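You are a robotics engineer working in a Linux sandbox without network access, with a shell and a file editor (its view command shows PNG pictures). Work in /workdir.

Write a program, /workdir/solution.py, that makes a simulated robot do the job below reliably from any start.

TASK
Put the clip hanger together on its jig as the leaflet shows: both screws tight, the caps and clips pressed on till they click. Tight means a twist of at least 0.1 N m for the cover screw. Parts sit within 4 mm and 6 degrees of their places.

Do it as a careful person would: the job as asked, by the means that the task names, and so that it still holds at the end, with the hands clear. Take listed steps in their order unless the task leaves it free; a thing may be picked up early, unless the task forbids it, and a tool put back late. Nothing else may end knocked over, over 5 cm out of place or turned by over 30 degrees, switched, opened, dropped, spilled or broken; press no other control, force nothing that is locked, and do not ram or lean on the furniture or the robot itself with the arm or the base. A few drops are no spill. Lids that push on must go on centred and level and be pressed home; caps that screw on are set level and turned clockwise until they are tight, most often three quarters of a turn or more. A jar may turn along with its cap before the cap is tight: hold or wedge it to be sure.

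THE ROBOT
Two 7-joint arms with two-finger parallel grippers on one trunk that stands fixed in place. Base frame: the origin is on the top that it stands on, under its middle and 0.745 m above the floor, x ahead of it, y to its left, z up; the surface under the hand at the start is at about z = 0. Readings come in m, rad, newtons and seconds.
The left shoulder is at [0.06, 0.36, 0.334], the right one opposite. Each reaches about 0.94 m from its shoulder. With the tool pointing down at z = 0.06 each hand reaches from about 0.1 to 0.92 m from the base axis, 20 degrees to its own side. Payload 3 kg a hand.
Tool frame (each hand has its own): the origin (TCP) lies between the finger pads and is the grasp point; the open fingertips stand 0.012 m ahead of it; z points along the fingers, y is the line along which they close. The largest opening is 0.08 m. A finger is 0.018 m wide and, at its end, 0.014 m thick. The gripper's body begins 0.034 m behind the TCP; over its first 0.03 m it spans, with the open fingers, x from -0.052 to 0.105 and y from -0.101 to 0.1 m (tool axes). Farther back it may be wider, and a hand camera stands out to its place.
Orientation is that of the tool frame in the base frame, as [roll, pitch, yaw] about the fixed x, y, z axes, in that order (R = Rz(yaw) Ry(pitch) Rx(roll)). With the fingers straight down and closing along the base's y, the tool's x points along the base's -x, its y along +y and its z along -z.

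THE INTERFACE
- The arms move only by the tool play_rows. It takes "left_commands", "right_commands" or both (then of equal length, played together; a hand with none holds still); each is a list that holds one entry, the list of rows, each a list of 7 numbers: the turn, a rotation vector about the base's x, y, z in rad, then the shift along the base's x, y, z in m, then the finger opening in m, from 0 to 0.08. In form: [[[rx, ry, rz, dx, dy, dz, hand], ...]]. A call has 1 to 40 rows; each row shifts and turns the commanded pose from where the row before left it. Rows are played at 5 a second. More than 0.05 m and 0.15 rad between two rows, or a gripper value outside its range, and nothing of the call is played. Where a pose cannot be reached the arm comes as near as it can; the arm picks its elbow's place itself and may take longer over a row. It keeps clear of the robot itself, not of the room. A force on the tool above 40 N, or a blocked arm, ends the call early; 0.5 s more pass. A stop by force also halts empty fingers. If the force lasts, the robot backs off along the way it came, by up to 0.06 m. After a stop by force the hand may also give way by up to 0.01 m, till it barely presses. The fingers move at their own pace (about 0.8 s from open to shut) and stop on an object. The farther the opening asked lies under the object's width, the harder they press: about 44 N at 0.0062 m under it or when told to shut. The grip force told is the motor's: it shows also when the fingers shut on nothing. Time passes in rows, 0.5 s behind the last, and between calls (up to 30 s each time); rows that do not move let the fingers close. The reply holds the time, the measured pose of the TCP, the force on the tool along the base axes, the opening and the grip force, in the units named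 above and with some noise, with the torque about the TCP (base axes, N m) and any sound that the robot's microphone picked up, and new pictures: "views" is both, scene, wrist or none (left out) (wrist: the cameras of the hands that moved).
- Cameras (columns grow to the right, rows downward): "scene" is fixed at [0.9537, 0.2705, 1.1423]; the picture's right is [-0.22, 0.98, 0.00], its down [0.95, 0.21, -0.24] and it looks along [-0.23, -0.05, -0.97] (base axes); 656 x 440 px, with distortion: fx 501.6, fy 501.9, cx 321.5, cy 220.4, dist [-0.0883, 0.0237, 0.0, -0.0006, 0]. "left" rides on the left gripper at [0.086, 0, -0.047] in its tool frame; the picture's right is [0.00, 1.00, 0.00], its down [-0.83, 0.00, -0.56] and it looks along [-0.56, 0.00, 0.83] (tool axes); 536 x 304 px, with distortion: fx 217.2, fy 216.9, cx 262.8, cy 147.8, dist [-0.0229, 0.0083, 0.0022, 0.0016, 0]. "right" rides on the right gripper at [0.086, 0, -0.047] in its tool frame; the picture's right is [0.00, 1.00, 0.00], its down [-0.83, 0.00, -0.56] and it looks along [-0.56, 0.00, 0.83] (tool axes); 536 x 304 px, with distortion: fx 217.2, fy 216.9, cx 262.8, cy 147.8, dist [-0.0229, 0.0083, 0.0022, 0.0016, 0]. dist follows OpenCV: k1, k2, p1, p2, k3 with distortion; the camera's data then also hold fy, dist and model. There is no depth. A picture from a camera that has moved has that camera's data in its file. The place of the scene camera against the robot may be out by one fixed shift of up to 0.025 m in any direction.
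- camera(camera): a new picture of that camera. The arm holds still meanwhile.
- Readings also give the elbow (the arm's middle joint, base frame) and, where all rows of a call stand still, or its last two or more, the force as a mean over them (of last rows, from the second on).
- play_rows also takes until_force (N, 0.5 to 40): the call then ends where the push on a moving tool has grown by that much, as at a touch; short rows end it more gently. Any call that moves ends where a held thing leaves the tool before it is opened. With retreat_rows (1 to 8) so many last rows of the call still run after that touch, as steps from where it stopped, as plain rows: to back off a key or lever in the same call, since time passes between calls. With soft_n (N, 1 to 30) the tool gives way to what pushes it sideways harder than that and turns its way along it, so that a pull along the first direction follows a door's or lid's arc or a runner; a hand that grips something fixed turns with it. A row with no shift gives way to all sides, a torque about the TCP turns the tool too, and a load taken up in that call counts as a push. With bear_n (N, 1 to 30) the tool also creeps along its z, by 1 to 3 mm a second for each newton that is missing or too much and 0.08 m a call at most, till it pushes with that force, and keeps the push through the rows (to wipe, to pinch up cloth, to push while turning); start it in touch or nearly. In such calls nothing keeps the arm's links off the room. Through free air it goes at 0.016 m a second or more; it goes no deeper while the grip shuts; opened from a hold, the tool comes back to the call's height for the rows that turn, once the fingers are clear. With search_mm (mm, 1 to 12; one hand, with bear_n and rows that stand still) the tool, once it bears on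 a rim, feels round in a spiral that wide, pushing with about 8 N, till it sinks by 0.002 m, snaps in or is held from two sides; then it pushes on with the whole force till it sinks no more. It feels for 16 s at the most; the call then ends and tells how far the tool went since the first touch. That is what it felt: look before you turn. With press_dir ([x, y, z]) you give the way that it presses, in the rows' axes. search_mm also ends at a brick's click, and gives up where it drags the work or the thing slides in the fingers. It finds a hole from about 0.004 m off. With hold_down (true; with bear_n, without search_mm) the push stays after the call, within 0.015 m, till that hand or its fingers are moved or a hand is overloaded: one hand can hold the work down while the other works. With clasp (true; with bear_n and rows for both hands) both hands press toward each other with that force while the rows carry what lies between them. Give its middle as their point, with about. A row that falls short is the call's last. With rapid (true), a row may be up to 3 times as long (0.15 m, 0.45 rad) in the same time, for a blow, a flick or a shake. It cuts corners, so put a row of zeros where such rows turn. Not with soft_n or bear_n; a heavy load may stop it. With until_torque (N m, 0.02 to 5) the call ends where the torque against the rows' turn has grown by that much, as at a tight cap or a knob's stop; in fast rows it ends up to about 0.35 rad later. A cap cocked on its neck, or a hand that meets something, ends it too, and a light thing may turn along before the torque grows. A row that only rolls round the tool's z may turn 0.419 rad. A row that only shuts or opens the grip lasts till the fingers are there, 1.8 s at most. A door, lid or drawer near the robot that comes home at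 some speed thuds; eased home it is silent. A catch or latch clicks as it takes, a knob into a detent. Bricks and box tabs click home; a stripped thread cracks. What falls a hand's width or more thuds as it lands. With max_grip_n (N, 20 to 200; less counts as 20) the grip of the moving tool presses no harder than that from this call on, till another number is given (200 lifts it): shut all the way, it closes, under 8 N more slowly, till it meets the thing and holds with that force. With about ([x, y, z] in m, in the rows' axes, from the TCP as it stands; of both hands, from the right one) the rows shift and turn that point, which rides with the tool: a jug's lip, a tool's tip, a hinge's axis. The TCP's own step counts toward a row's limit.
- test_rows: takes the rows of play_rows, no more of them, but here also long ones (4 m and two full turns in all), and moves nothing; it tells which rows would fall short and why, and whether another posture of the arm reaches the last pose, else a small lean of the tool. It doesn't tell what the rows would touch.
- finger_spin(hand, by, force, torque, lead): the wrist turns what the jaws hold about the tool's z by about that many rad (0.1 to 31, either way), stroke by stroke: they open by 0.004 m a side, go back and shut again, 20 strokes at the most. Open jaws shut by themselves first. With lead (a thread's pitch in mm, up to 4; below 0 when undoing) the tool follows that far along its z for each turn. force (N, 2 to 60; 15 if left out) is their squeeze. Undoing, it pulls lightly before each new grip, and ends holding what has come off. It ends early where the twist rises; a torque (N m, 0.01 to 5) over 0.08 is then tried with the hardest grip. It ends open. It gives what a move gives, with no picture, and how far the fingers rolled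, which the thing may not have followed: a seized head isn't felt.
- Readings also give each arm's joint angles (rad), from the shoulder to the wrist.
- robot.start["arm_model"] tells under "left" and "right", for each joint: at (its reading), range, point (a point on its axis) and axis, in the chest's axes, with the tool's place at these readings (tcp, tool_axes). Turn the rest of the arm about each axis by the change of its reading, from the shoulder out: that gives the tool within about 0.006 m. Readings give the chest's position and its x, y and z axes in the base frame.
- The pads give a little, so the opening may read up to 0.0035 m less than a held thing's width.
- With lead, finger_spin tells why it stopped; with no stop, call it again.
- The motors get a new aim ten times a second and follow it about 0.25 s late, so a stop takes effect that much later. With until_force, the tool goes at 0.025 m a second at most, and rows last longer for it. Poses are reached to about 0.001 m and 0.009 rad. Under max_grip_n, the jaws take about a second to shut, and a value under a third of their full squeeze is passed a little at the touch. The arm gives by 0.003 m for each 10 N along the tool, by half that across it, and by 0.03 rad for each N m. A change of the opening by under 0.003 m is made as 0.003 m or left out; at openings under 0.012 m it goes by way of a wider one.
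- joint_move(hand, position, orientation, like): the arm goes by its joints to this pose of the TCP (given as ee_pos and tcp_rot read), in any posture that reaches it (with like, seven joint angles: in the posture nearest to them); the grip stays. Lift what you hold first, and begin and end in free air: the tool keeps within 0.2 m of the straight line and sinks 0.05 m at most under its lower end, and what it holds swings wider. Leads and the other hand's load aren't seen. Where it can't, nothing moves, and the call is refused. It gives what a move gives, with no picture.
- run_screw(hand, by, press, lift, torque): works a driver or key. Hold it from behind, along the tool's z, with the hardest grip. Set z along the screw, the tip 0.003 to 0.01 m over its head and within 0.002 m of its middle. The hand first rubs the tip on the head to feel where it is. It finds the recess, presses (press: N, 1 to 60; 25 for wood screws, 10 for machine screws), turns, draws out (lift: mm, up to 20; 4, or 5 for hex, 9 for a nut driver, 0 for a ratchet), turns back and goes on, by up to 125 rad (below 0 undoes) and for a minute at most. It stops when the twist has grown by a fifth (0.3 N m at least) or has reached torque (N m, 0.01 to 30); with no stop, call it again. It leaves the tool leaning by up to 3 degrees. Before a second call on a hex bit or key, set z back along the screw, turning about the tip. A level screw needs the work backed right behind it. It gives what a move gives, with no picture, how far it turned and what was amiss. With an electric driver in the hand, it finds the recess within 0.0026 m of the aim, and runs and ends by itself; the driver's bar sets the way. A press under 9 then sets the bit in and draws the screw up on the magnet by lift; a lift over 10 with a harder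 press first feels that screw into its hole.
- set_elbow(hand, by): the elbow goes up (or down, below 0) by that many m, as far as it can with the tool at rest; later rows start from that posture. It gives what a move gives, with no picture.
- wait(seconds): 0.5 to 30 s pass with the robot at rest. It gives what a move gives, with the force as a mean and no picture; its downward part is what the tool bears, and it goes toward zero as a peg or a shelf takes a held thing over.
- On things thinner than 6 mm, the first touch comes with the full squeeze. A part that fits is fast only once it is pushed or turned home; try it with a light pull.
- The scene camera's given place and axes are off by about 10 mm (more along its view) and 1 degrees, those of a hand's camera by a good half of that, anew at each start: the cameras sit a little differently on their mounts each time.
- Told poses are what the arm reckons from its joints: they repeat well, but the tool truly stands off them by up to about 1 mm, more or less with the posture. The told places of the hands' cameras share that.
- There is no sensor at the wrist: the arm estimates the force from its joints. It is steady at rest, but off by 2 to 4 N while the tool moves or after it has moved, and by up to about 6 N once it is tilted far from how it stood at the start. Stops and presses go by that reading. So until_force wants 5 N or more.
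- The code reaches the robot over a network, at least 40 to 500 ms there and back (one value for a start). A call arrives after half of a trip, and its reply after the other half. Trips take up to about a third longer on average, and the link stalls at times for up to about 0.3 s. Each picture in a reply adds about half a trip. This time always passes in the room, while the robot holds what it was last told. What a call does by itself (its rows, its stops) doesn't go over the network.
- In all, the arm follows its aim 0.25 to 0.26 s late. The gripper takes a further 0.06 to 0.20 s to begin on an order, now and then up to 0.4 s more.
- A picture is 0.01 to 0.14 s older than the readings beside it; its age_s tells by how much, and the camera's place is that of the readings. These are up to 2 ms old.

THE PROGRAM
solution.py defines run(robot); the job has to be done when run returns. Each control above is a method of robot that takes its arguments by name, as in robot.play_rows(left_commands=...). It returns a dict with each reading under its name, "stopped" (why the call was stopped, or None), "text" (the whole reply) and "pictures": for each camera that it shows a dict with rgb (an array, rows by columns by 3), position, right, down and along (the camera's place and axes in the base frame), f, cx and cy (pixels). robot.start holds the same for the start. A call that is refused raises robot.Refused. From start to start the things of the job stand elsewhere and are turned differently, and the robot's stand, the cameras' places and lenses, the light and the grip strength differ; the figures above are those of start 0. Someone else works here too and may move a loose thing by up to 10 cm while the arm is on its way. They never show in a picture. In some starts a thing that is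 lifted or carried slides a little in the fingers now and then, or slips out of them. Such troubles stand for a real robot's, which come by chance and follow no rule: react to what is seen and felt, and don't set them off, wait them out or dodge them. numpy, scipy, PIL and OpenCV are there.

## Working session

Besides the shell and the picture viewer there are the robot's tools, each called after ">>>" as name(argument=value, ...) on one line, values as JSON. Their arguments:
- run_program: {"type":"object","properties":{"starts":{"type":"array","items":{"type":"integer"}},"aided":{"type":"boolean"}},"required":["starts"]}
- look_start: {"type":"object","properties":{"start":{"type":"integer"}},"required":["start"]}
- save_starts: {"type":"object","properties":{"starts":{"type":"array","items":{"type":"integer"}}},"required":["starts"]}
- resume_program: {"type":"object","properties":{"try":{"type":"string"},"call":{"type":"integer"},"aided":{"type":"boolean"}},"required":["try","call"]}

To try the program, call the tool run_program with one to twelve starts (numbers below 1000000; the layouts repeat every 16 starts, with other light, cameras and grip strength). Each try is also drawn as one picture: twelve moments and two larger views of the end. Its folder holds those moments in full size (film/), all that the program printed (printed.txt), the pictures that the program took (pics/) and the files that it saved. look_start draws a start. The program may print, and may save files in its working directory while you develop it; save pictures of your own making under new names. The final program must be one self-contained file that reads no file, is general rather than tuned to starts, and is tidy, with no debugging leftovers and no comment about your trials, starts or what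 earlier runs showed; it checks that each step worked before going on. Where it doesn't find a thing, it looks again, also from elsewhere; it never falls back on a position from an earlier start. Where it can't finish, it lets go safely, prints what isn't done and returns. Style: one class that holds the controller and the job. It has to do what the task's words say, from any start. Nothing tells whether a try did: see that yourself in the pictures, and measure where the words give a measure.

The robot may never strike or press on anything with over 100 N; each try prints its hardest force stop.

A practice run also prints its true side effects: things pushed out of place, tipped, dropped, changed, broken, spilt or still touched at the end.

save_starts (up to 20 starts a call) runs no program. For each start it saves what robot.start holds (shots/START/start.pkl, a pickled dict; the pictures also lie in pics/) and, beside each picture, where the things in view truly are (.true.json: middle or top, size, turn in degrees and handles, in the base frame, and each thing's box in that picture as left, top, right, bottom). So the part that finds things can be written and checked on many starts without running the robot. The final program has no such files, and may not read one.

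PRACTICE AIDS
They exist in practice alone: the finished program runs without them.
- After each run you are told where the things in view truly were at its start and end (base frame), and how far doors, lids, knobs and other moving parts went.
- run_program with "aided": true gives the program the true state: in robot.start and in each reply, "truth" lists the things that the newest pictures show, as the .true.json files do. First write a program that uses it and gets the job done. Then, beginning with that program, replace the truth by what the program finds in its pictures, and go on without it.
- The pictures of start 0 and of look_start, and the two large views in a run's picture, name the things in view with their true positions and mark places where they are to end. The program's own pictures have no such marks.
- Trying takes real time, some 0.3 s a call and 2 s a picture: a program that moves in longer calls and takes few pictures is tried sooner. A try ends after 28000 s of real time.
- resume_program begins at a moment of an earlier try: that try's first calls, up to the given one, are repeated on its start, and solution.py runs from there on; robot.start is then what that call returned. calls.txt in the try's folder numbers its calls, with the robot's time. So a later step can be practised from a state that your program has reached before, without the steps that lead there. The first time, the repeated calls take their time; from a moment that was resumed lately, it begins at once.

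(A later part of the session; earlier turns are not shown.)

```bash
cd /workdir && ls keep && wc -l src/*.py solution.py && diff -rq src keep/src_077; diff -rq src keep/src_075
```

```text
solution_058.py
solution_075.py
src_058
src_065
src_070
src_073
src_075
src_077
   133 src/a_geometry.py
   241 src/b_models.py
    45 src/c_camera.py
   476 src/d_vision.py
   187 src/e_robot.py
   130 src/f_plan.py
   148 src/g_survey.py
   292 src/h_pick.py
   239 src/i_fit.py
    93 src/j_job.py
  1984 solution.py
  3968 total
Files src/b_models.py and keep/src_077/b_models.py differ
Files src/d_vision.py and keep/src_077/d_vision.py differ
Files src/g_survey.py and keep/src_077/g_survey.py differ
Files src/h_pick.py and keep/src_077/h_pick.py differ
Files src/i_fit.py and keep/src_077/i_fit.py differ
Files src/b_models.py and keep/src_075/b_models.py differ
Files src/d_vision.py and keep/src_075/d_vision.py differ
Files src/e_robot.py and keep/src_075/e_robot.py differ
Files src/g_survey.py and keep/src_075/g_survey.py differ
Files src/h_pick.py and keep/src_075/h_pick.py differ
Files src/i_fit.py and keep/src_075/i_fit.py differ
```

```bash
cd /workdir && cp -r src keep/src_078 && cat src/j_job.py | head -420
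```

```text
    # ------------------------------------------------------------ the job

    def studs(self):
        """Where the studs of the hanger's arms stand, by the side that they are on."""
        return {side: apply(self.part(kind).pose, (side * STUD[0], STUD[1], 14))
                for side, kind in ((1, "right arm"), (-1, "left arm"))}

    def place_of(self, kind, side):
        """The pose in which a part comes to rest on the work, before it is screwed or pressed home."""
        if kind == "yoke":
            return self.jig.pose @ shift(z=PLATE_TOP)
        if kind == "cap":
            return shift(*self.studs()[side][:2], 44)
        if kind == "clip":
            return level(self.part("bar").pose) @ shift(side * 85, -27, 2)
        if kind == "bar":
            right, left = self.studs().values()
            return frame(*(right + left) / 2, np.degrees(np.arctan2(*(right - left)[1::-1])))
        yoke, facing = self.part("yoke").pose, yaw_of(self.jig.pose)
        middle = frame(*yoke[:2, 3], 0, facing + wrap(2 * (yaw_of(yoke) - facing)) / 2)
        return middle @ {"cover": shift(z=30), "screw": shift(side * 24, 0, 29.2)}.get(kind, shift(z=16))

    def fit_part(self, kind, side, depth):
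        """Takes a part, fits it and makes sure that it sits; if not, takes it again."""
        finish = {"screw": self.run_down, "cap": self.snap_on, "clip": self.snap_on}.get(kind, self.leave)
        for _ in range(7):
            place = self.place_of(kind, side)
            seats = [place @ spin(z=yaw) for yaw in range(0, 360, max(MODELS[kind].turn, 30))]
            with suppress(InterruptedError):
                hand, seat = self.take(kind, seats)
                thing, self.heard = self.held[hand].thing, ""
                if self.insert(hand, seat, depth) and finish(hand, thing, seat):
                    return
                if self.held[hand]:
                    self.ferry(hand, seats)
        raise RuntimeError(f"the {kind} could not be fitted")

    def tighten_screws(self):
        for screw in self.work():
            if screw.kind == "screw":
                self.tighten(self.nearest(screw.pose), screw)
        self.review(self.nearest(self.jig.pose), apply(self.jig.pose, (0, -60, 30)))

    def secure_caps(self):
        caps = [thing for thing in self.work() if thing.kind == "cap"]
        if not any(all([self.is_home(cap) for cap in caps]) for _ in range(4)):
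            raise RuntimeError("a cap does not stay on")

    def withdraw(self):
        """Lays down whatever is still held and takes both hands away from the work."""
        for hand in HANDS:
            with suppress(InterruptedError, RuntimeError):
                if self.held[hand]:
                    self.ferry(hand, [self.jig.pose])
            with suppress(InterruptedError):
                if self.held[hand]:
                    self.lower(hand, shift(z=-self.hand(hand)[2, 3]) @ self.hand(hand), 0)
                    self.let_go(hand)
            self.park(hand)

    def assemble(self):
        """Goes through the leaflet's steps; a part is given by its kind, its side and the depth of its guides."""
        steps = [("yoke", self.fit_part, "yoke", 0, 5),
                 ("hook", self.fit_part, "hook", 0, 12),
                 ("right arm", self.fit_part, "right arm", 1, 19),
                 ("left arm", self.fit_part, "left arm", -1, 19),
                 ("cover", self.fit_part, "cover", 0, 5),
                 ("right screw", self.fit_part, "screw", 1, 6),
                 ("left screw", self.fit_part, "screw", -1, 6),
                 ("tightening the screws", self.tighten_screws),
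                 ("bar", self.fit_part, "bar", 0, 19),
                 ("right cap", self.fit_part, "cap", 1, 5),
                 ("left cap", self.fit_part, "cap", -1, 5),
                 ("pressing the caps home", self.secure_caps),
                 ("right clip", self.fit_part, "clip", 1, 10),
                 ("left clip", self.fit_part, "clip", -1, 10),
                 ("checking the caps", self.secure_caps)]
        try:
            self.prepare()
            while steps:
                _, step, *arguments = steps[0]
                step(*arguments)
                steps.pop(0)
        except (RuntimeError, self.robot.Refused) as error:
            print(f"Stopped: {error}. Not done: {', '.join(name for name, *_ in steps)}.")
        else:
            print("The clip hanger is put together.")
        self.withdraw()


def run(robot):
    Assembler(robot).assemble()
```

```bash
cd /workdir && cat src/g_survey.py src/h_pick.py
```

```text
    # ------------------------------------------------------------ finding things

    def park(self, hand):
        if norm(gap(self.aim[hand], PARKS[hand])[:3]) > 30:
            self.travel(hand, PARKS[hand])

    def look(self, hand, point, distance, yaw, pitch=20.0):
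        """A list with the hand's view of the point; it is empty if the point can't be looked at."""
        self.park(OTHER[hand])
        if not self.held[hand]:
            self.opening[hand] = WIDE
        pose = self.viewpoint(hand, point, distance, yaw, pitch)
        if pose is None:
            return []
        self.travel(hand, pose)
        return [self.snap(hand)]

    def look_on_jig(self, hand, x, y, distance, yaw=0.0, pitch=20.0, z=PLATE_TOP):
        return self.look(hand, apply(self.jig.pose, (x, y, z)), distance, yaw_of(self.jig.pose) - 90 + yaw, pitch)

    @staticmethod
    def spot_jig(view, rough, turns=(0,)):
        """The jig's pose in a view, after its score; an uncalibrated camera may put it above or under the table."""
        yaws = [yaw_of(rough) + turn + change for turn in turns for change in range(-4, 5, 2)]
        return best_of([spot_colour([view], "jig", rough[:2, 3], 40, z, 2.0, yaws) for z in range(-36, 37, 6)])

    def find_jig(self):
        """Finds the jig by its green plate, and which way it faces by its blocks; returns the views taken."""
        _, plate = best_of([spot_colour([self.view(camera, picture)], "plate", (550, 0), 600, 0, 3.0)
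                            for camera, picture in self.reply["pictures"].items()])
        for x, y in [plate[:2, 3]] + [(x, y) for y in (100, 400, -150) for x in (650, 400)]:
            for view in self.look("left", (x, y, 0), 370, 0, 25):
                _, plate = spot_colour([view], "plate", (x, y), 300, 0, 3.0)
                score, pose = self.spot_jig(view, plate, (0, 180))
                if score > 0.4:
                    self.jig = self.thing("jig", frame(*pose[:2, 3], 0, yaw_of(pose)))
                    self.things.append(self.jig)
                    return [view]
        raise RuntimeError("the jig was not found")

    def note_tall_things(self, views):
        """Notes where the leaflet and the screwdriver stand, so that the hands can go low."""
        self.things = [thing for thing in self.things if thing.kind not in ("leaflet", "screwdriver")]
        for view in views:
            view.pose = view.told @ self.mount[view.camera]
        score, pose = find_leaflet([masked(view, [self.jig], 15) for view in views], self.jig.pose)
        if score > 0.1:
            self.things.append(self.thing("leaflet", pose))
        score, pose = best_of([spot([view], "screwdriver", view.pose[:2, 3], 450, 0) for view in views])
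        if score > 0.33:
            self.things.append(self.thing("screwdriver", pose))
        self.ceiling = 0.0

    def calibrate(self, hand):
        """Measures how the hand's camera sits on its mount, from pictures of the jig."""
        if hand == "left":
            plan = [(0, 0, 230, 0, 30), (110, -20, 150, 0, 20), (-110, -20, 150, 0, 20), (-60, 0, 170, -80, 30),
                    (0, 0, 170, -170, 5), (60, 0, 170, 80, 0), (0, 0, 120, -10, 0)]
        else:
            plan = [(-70, 0, 230, 0, 10), (-130, -20, 150, 0, 10), (20, 0, 150, 0, 10), (-70, 0, 170, -60, 0),
                    (-70, 0, 170, 100, 25), (-70, 0, 170, 190, 25), (-50, 0, 130, 40, 0)]
        for turn in (0, 20, -20):
            views = [view for x, y, distance, yaw, pitch in plan
                     for view in self.look_on_jig(hand, x, y, distance, yaw + turn, pitch)]
            guesses = [self.spot_jig(view, self.jig.pose)[1] for view in views]
            mount, pose, error = calibrate(views, guesses, self.jig.pose)
            if error < 0.6:
                self.mount[hand] = mount
                return pose
        raise RuntimeError(f"the {hand} camera could not be calibrated")

    def prepare(self):
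        """Finds the jig, calibrates the cameras and finds all that lies round the jig."""
        views = self.find_jig()
        for hand, side in zip(HANDS, (1, -1)):
            views += self.look_on_jig(hand, side * 420, 100, 370, 0, 25)
            views += self.look_on_jig(hand, side * 120, 250, 350, 180, 10, z=80)
        self.note_tall_things(views)
        self.calibrate("right")
        self.jig.pose = self.calibrate("left")
        self.note_tall_things(views)
        self.survey()

    def hide_others(self, view, kind, thing=None, work=True):
        """The view without the known things that could be taken for a part of this kind, the work included or not."""
        grounds = [] if "wood" in MODELS[kind].colours else ["board"]
        others = [other for other in self.things if other is not thing and other.kind not in grounds + ["jig"]
                  and (work or not other.fitted or other.kind == kind)]
        if kind in ("board", "left arm", "right arm"):
            return masked(masked(view, others, 2), [SimpleNamespace(pose=self.jig.pose, model=MODELS["blocks"])], 2)
        if kind == "screw" or kind == "clip" and work:
            return masked(masked(view, others, 6), [SimpleNamespace(pose=self.jig.pose, model=MODELS["blocks"])], 3)
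        return masked(view, others, 2)

    def floors(self, kind, pose, doubt=0.0):
        """The heights on which a part may lie there: those of the table, the board, the jig's plate or the work."""
        points = np.vstack([apply(pose, MODELS[kind].skin) + (x, y, 0) for x, y in arc(0, 0, doubt, range(0, 360, 90))])
        heights = self.height_at(self.heights([thing for thing in self.things if thing.kind in ("jig", "board")]), points)
        floors = {0.0 if height < 4 else 8.0 if height < 10 or 16.9 < height < 19 else PLATE_TOP for height in heights}
        floors |= set(self.height_at(self.heights([thing for thing in self.things if thing.fitted]), points).round()) - {0}
        return sorted(floors | {18.0} if 8 in floors and kind in ("cover", "yoke") else floors)

    def seek(self, views, kind, centre, reach, thing=None, work=True):
        """The rough pose of the thing, or of another part of its kind than those known, or None."""
        views = [self.hide_others(view, kind, thing, work) for view in views]
        if not views:
            return None
        floor = 0 if thing is None else np.clip(apply(thing.pose, thing.model.skin)[:, 2].min(), 0, 18 if work else 45)
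        score, pose = spot(views, kind, centre, reach, floor)
        if kind != "board":
            middle = apply(pose, MODELS[kind].middle)
            score, pose = best_of([spot(views, kind, middle, 15, floor) for floor in self.floors(kind, pose)])
        return pose if score > SURE.get(kind, 0.52) else None

    def note_board(self, views):
        pose = self.seek(views, "board", self.jig.pose[:2, 3], 620)
        if pose is not None:
            views = [view for view in views if norm(view.pose[:2, 3] - pose[:2, 3]) < 260]
            poses = [pose @ spin(z=turn + change) for turn in (0, 180) for change in (-1.5, 0, 1.5)]
            pose = search(views, MODELS["board"].edges, poses, 6, 1.0)
            self.things.append(self.thing("board", refine(views, "board", pose, LEVEL)[0]))

    def note_parts(self, views):
        for index, kind in enumerate(PARTS):
            if sum(thing.kind == kind for thing in self.things) > PARTS[:index].count(kind):
                continue
            pose = self.seek(views, kind, self.jig.pose[:2, 3], 620)
            if pose is not None:
                self.things.append(self.thing(kind, pose))
        plates = sorted((thing for thing in self.things if thing.kind in ("cover", "yoke") and not thing.fitted),
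                        key=lambda thing: darkness(views, thing.pose))
        if len(plates) == 2:
            for thing, kind in zip(plates, ("yoke", "cover")):
                thing.kind, thing.model = kind, MODELS[kind]

    def survey(self, decoys=()):
        """Looks the table over, from other sides if need be, till every loose part is found; decoys count last."""
        for shifted, yaw in ((0, 0), (70, 50), (-70, -50)):
            views = [view for hand, side in zip(HANDS, (1, -1))
                     for x, y in ((140, -140), (140, 70), (140, 280), (430, 280), (430, 70), (430, -140))
                     for view in self.look_on_jig(hand, side * x + shifted, y + shifted / 2, 270, yaw, z=0)]
            self.things = [thing for thing in self.things if thing.fitted or thing.kind not in PARTS + ["board"]]
            self.note_board(views)
            self.note_parts([masked(view, decoys, 20) for view in views])
            self.note_parts(views)
            if sum(thing.kind in PARTS for thing in self.things) == len(PARTS):
                return

    # ------------------------------------------------------------ taking and carrying

    def missed(self, pose):
        """How often a grip or a resting place like this one has come to nothing."""
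        return sum(norm(gap(pose, miss)[:3]) < 12 and norm(gap(pose, miss)[3:]) < 20 for miss in self.misses)

    def has_room(self, pose, opening, width, relief):
        fingers = np.vstack([self.fingers(opening), self.fingers(width)])
        return self.depth(relief[2], apply(pose, fingers)) < 0 and self.depth(relief[7], apply(pose, BODY)) < -4

    def can_reach(self, hand, pose, relief):
        return self.is_clear(hand, pose, relief) and self.posture(hand, shift(z=30) @ pose) is not None

    def fitters(self, seats):
        """The hands that reach as far as these seats."""
        return [hand for hand in HANDS if self.distance(hand, seats[0]) < 760]

    def best_seat(self, hand, hold, seats, relief):
        """Of the seats on which the hand can fit a part that it holds so, the easiest for its wrist; or None."""
        seats = sorted(seats, key=lambda seat: abs(self.twist(hand, seat @ hold.pose) - self.bearing(hand, seat)))
        return next((seat for seat in seats if hold.suits and self.distance(hand, seat @ hold.pose) < 770
                     and self.can_reach(hand, seat @ hold.pose, relief)), None)

    def best_hold(self, thing, seats, hands, relief, direct=False, limit=np.inf):
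        """The best way to take the thing, or None; seat is set if the hand can go on to fit it there."""
        best = None
        for hold in thing.model.holds:
            if hold.cost >= limit or best and hold.cost >= best.cost:
                break
            if direct and not hold.suits or tilt_of(thing.pose @ hold.spot) > 60:
                continue
            pose = thing.pose @ hold.pose
            for hand in hands if self.has_room(pose, hold.opening, hold.width, relief) else ():
                if self.can_reach(hand, pose, relief):
                    seat = self.best_seat(hand, hold, seats, relief)
                    detour = 0 if seat is not None else 4 if hand in self.fitters(seats) else 4.8
                    cost = hold.cost + detour + 1.5 * self.missed(thing.pose @ hold.spot) + self.distance(hand, pose) / 1000
                    if (not best or cost < best.cost) and not (direct and seat is None):
                        best = SimpleNamespace(hand=hand, hold=hold, seat=seat, cost=cost, flipped=self.flipped)
        return best

    def plan(self, thing, seats, hands=HANDS):
        """The best hold with room to spare, else one that only just has room, else one with the wrist flipped."""
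        for flipped, caution in product((False, True), (1, 0)):
            self.flipped = flipped
            plan = self.best_hold(thing, seats, hands, self.relief(thing, caution))
            self.flipped = False
            if plan:
                return plan
        return None

    def measure(self, thing, pose, views):
        """A loose part's exact pose from a rough one, after the share of its edges that agree with it."""
        kind, middle = thing.kind, apply(pose, thing.model.middle)
        views = [self.hide_others(view, kind, thing, False) for view in views]
        if kind == "screw":
            return best_of([refine_screw(views, middle, floor, rest) for rest in (LYING, PROPPED, UPENDED)
                            for floor in self.floors(kind, shift(*middle), 9)])
        if kind == "cap":
            pose, share = refine(views, kind, shift(*middle - thing.model.middle), LEVEL)
            return share, shift(*pose[:3, 3])
        if is_toppled(kind, pose):
            return best_of([refine_clip(views[0], middle, floor) for floor in self.floors(kind, pose)])
        pose, share = refine(views, kind, pose, FREE)
        floor = min(self.floors(kind, pose), key=lambda floor: abs(floor - pose[2, 3]))
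        if kind != "hook" and tilt_of(pose) < (25 if kind == "bar" else 8) and abs(pose[2, 3] - floor) < 6:
            flat, flat_share = refine(views, kind, frame(*pose[:2, 3], floor, yaw_of(pose)), LEVEL)
            if flat_share > share - 0.1:
                return flat_share, flat
        return share, pose

    def walk_round(self, hand, thing, pose, view):
        """Adds views from two more sides for a cap that may have toppled or a clip that leans; returns score and pose."""
        middle = apply(pose, thing.model.middle)
        views = [view] + [each for turn in (-110, 110) for each in self.look(hand, middle, 120, yaw_of(view.hand) + turn, 0)]
        views = [self.hide_others(each, thing.kind, thing, False) for each in views]
        if thing.kind == "cap":
            return best_of([refine_cap(views, middle, floor) for floor in self.floors("cap", pose)])
        ray = unit(middle - view.pose[:3, 3])
        return best_of([refine(views, "clip", shift(*depth * ray) @ pose, FREE)[::-1] for depth in range(-30, 31, 3)])

    def inspect(self, hand, thing):
        """Looks closely at a loose part and notes how it lies; returns the views, none if it isn't there."""
        kind, middle = thing.kind, apply(thing.pose, thing.model.middle)
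        yaw, pitch = self.bearing(hand, thing.pose) + 55 * thing.failures, 20
        if kind in ACROSS:
            yaw, pitch = yaw + wrap(2 * (yaw_of(thing.pose) + ACROSS[kind] - yaw)) / 2, 0 if kind == "clip" else 20
        views = self.look(hand, middle, NEAR.get(kind, 130), yaw, pitch)
        if kind == "screw" and views:
            views += self.look(hand, middle, 110, yaw_of(views[0].hand) + (-90 if hand == "left" else 90), 5)
        for work in (True, False) if views else ():
            found = self.seek(views, kind, middle, 60, thing, work)
            share, pose = best_of([self.measure(thing, pose, views) for pose in (found, thing.pose) if pose is not None])
            if kind == "cap" and share < 0.7 and found is not None:
                score, toppled = self.walk_round(hand, thing, found, views[0])
                share, pose = (score, toppled) if score > 0.8 else (share, pose)
            if kind == "clip" and share < 0.85:
                share, pose = best_of([(share, pose), self.measure(thing, pose @ shift(y=-10) @ CLIP_BACK, views)])
            if kind == "clip" and share > 0.55 and 10 < tilt_of(pose) < 60:
                share, pose = self.walk_round(hand, thing, pose, views[0])
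            if share > {"screw": 0.46, "clip": 0.62}.get(kind, 0.55):
                backward = kind == "clip" and not is_toppled(kind, pose) and jaw_sign(views[0], pose) < 0
                thing.pose = pose @ frame(0, -20, 0, 180) if backward else pose
                return views
        return []

    def find_again(self, hand, thing):
        """Seeks a part round the place where it was, a small one at last on the work too; returns whether it is found."""
        middle = apply(thing.pose, thing.model.middle)
        for turn, work in (0, True), (70, True), (-70, thing.model.size > 100):
            views = self.look(hand, middle, 280, self.bearing(hand, thing.pose) + turn)
            pose = self.seek(views, thing.kind, middle, 200, thing, work)
            if pose is not None:
                thing.pose = pose
                return True
        return False

    def set_fingers(self, hand, opening):
        self.play(hand, [self.aim[hand]], opening)

    def ease(self, hand):
        """Takes the pressure off after a touch."""
        self.move(hand, shift(z=max(self.force(hand)[2], 0) / STIFFNESS) @ self.aim[hand])

    def is_unmoved(self, thing, view):
        if thing.kind == "screw":
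            share, pose = self.measure(thing, thing.pose, [view])
            seen, noted = (project(view, apply(each, thing.model.middle)) for each in (pose, thing.pose))
            return share > 0.3 and norm(seen - noted) < 15
        layers = layers_of(self.hide_others(view, thing.kind, thing, False), thing.kind, thing.pose)
        return fit(layers, thing.pose, (2, 2, 1, 1, 1, 1), (6, 3, 1.5))[1] > 0.5

    def note_held(self, hand, thing, pose, rest):
        """Notes the thing as lying so in the hand's frame, where it comes from and how it is to rest if laid down."""
        self.held[hand] = SimpleNamespace(thing=thing, pose=pose, width=self.width(hand), source=self.hand(hand) @ pose,
                                          rest=shift(*-apply(rest, thing.model.middle)[:2]) @ rest)

    def pick(self, hand, thing, hold, views):
        """Grips the thing, if a last look finds it unmoved; returns whether it is in the hand."""
        planned = thing.pose @ hold.pose
        self.travel(hand, shift(z=45) @ planned, hold.opening)
        if not is_toppled(thing.kind, thing.pose):
            view = self.snap(hand)
            if not self.is_unmoved(thing, view):
                return False
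            _, thing.pose = self.measure(thing, thing.pose, views + [view])
        goal = thing.pose @ hold.pose
        if norm(gap(planned, goal)[3:]) > 15:
            return False
        self.move(hand, shift(z=15 if self.flipped else 30) @ goal)
        if self.move(hand, goal, 4, until_force=8):
            self.ease(hand)
        x, _, z = (inv(goal) @ self.hand(hand))[:3, 3]
        if z < 2.5:
            self.set_fingers(hand, 0)
            if -hold.play - 2 < self.width(hand) - hold.width < hold.play and self.width(hand) > 1.5:
                self.note_held(hand, thing, shift(-x, 0, -z) @ hold.grasp, hold.rest)
                return True
            self.set_fingers(hand, hold.opening)
        self.move(hand, shift(z=30) @ goal)
        return False

    def pick_flipped(self, hand, thing, hold, views):
        """Picks a thing close to the hand's own shoulder: the wrist swings over where there is most room, and back."""
        heights, above = self.relief()[12], shift(z=45) @ thing.pose @ hold.pose

        def danger(swing):
            shapes = [self.bulk(hand, angles) for angles in swing]
            shapes += [apply(pose, BODY) for pose in self.line(hand, self.links(hand, swing[-1])[0], above)]
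            return sum(max(self.depth(heights, points) + 30, 0) for points in shapes)

        swing = min((SWING + (turn, 0, 0, 0, 0, 0, 0) for turn in (0, -0.2, 0.2, -0.4, 0.4, -0.7, -1, -1.3)), key=danger)
        if not self.carry(hand, self.links(hand, swing[0])[0]):
            return False
        self.move_joints(hand, swing[-1])
        self.flipped, entry = True, self.aim[hand]
        self.pick(hand, thing, hold, views)
        for goal in (shift(z=15) @ self.aim[hand], entry, entry):
            with suppress(InterruptedError):
                self.move(hand, goal)
        self.flipped = False
        for angles in swing[-2:0:-1]:
            with suppress(self.robot.Refused):
                self.move_joints(hand, angles)
        self.move_joints(hand, swing[0])
        return self.held[hand] is not None

    def let_go(self, hand, spare=8.0):
        """Opens the fingers and lifts the hand off."""
        held, self.held[hand] = self.held[hand], None
        held.thing.pose = self.hand(hand) @ held.pose
        self.set_fingers(hand, max(held.width + spare, 14))
        self.move(hand, shift(z=30) @ self.aim[hand], 10)

    def check_hold(self, hand):
        """Breaks off the step if the part has left the hand, and notes it as lying below."""
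        held = self.held[hand]
        if held and abs(self.width(hand) - held.width) > min(2.5, held.width / 2):
            self.let_go(hand)
            floor = self.height_at(self.heights(self.work()), apply(held.thing.pose, held.thing.model.middle))
            held.thing.pose = frame(*held.thing.pose[:2, 3], floor, yaw_of(held.thing.pose))
            raise InterruptedError(f"the {held.thing.kind} slipped out")

    def carry(self, hand, goal):
        """Takes the held part to the hand's goal; returns whether it arrived."""
        return any(not self.travel(hand, goal) for _ in range(3))

    def free_places(self, hand, relief):
        """Poses on and round the jig in which the held part would lie flat and clear, the handiest first."""
        held, now = self.held[hand], self.aim[hand]
        thing, grasp, rest = held.thing, inv(held.pose), held.rest
        spots = np.array([(x, y, 0) for x in range(-400, 401, 20) for y in range(-130, 211, 20)], float)
        ground, places = np.minimum(self.heights([self.jig]), PLATE_TOP), []
        for yaw in range(0, 360, 30):
            points = spots[:, None] + apply(spin(z=yaw) @ rest, thing.model.skin)
            low = self.height_at(ground, apply(self.jig.pose, points)).min(1)
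            high = self.height_at(relief[12], apply(self.jig.pose, points)).max(1)
            inside = np.all(np.abs(points[..., :2] - (0, 40)) < (430, 190), axis=(1, 2))
            free = inside & (low == high)
            for (x, y, _), floor in zip(spots[free], low[free]):
                pose = self.jig.pose @ frame(x, y, floor, yaw) @ rest
                turn = abs(self.twist(hand, pose @ grasp) - self.twist(hand, now))
                places.append((norm(pose[:2, 3] - thing.pose[:2, 3]) / 100 + turn / 90 + (floor == 0), pose))
        return [pose for _, pose in sorted(places, key=lambda place: place[0])]

    def resting_places(self, hand, seats):
        """Free places from which a hand that reaches the seat can take the held part, if possible so as to suit it."""
        held, relief = self.held[hand], self.relief()
        kind, fitters = held.thing.kind, self.fitters(seats)
        demands = [(True, 12)] * (kind == "screw") + [(True, 3), (False, 3)]
        if is_toppled(kind, held.rest):
            demands = [(False, 12)]
        for (direct, doubt), pose in product(demands, self.free_places(hand, relief)):
            near = [other for other in fitters if self.distance(other, pose) < 730]
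            if near and not self.missed(pose) and self.can_reach(hand, pose @ inv(held.pose), relief):
                landings = (self.thing(kind, nudge(pose, (0, 0, 0, 0, 0, turn))) for turn in (0, -doubt, doubt))
                if all(self.best_hold(landing, seats, near, relief, direct, MAKESHIFT) for landing in landings):
                    yield pose

    def put_down(self, hand, pose):
        goal = pose @ inv(self.held[hand].pose)
        if self.carry(hand, shift(z=14) @ goal):
            if self.move(hand, shift(z=-4) @ goal, 2, until_force=6):
                self.ease(hand)
            self.let_go(hand)

    def ferry(self, hand, seats):
        """Lays the held part down where it can be taken anew, or else where it came from."""
        thing = self.held[hand].thing
        for pose in chain(islice(self.resting_places(hand, seats), 3), [self.held[hand].source]):
            self.misses.append(pose)
            self.put_down(hand, pose)
            if not self.held[hand]:
                return
        raise RuntimeError(f"the {thing.kind} could not be laid down")

    def loose(self, kind):
        return [thing for thing in self.things if thing.kind == kind and not thing.fitted]

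    def take(self, kind, seats):
        """Gets a loose part of this kind into a hand that can fit it; returns that hand and its seat.

        What keeps eluding the camera or the fingers may be no such part at all, so another one is sought then.
        """
        decoys = []
        for _ in range(20):
            doubted = [thing for thing in self.loose(kind) if thing.failures >= 4]
            if doubted or not self.loose(kind):
                decoys += doubted
                self.survey(decoys)
                if not self.loose(kind):
                    raise RuntimeError(f"the {kind} was not found")
            in_the_way = [thing for thing in self.loose(kind) if norm(gap(thing.pose, seats[0])[:2]) < 30]
            plans = [(self.plan(thing, seats), thing) for thing in in_the_way or self.loose(kind)]
            plan, thing = min(plans, key=lambda pair: pair[0].cost if pair[0] else np.inf)
            hand = plan.hand if plan else self.nearest(thing.pose)
            views = self.inspect(hand, thing)
            plan = views and self.plan(thing, seats, [hand])
            if not views:
                thing.failures += 2 if self.find_again(hand, thing) else 4
            elif not plan:
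                thing.failures += 1
            elif not (self.pick_flipped if plan.flipped else self.pick)(hand, thing, plan.hold, views):
                thing.failures += 1
                self.misses.append(thing.pose @ plan.hold.spot)
            else:
                thing.failures = 0
                if plan.seat is not None:
                    return hand, plan.seat
                self.ferry(hand, seats)
        raise RuntimeError(f"the {kind} could not be taken")
```

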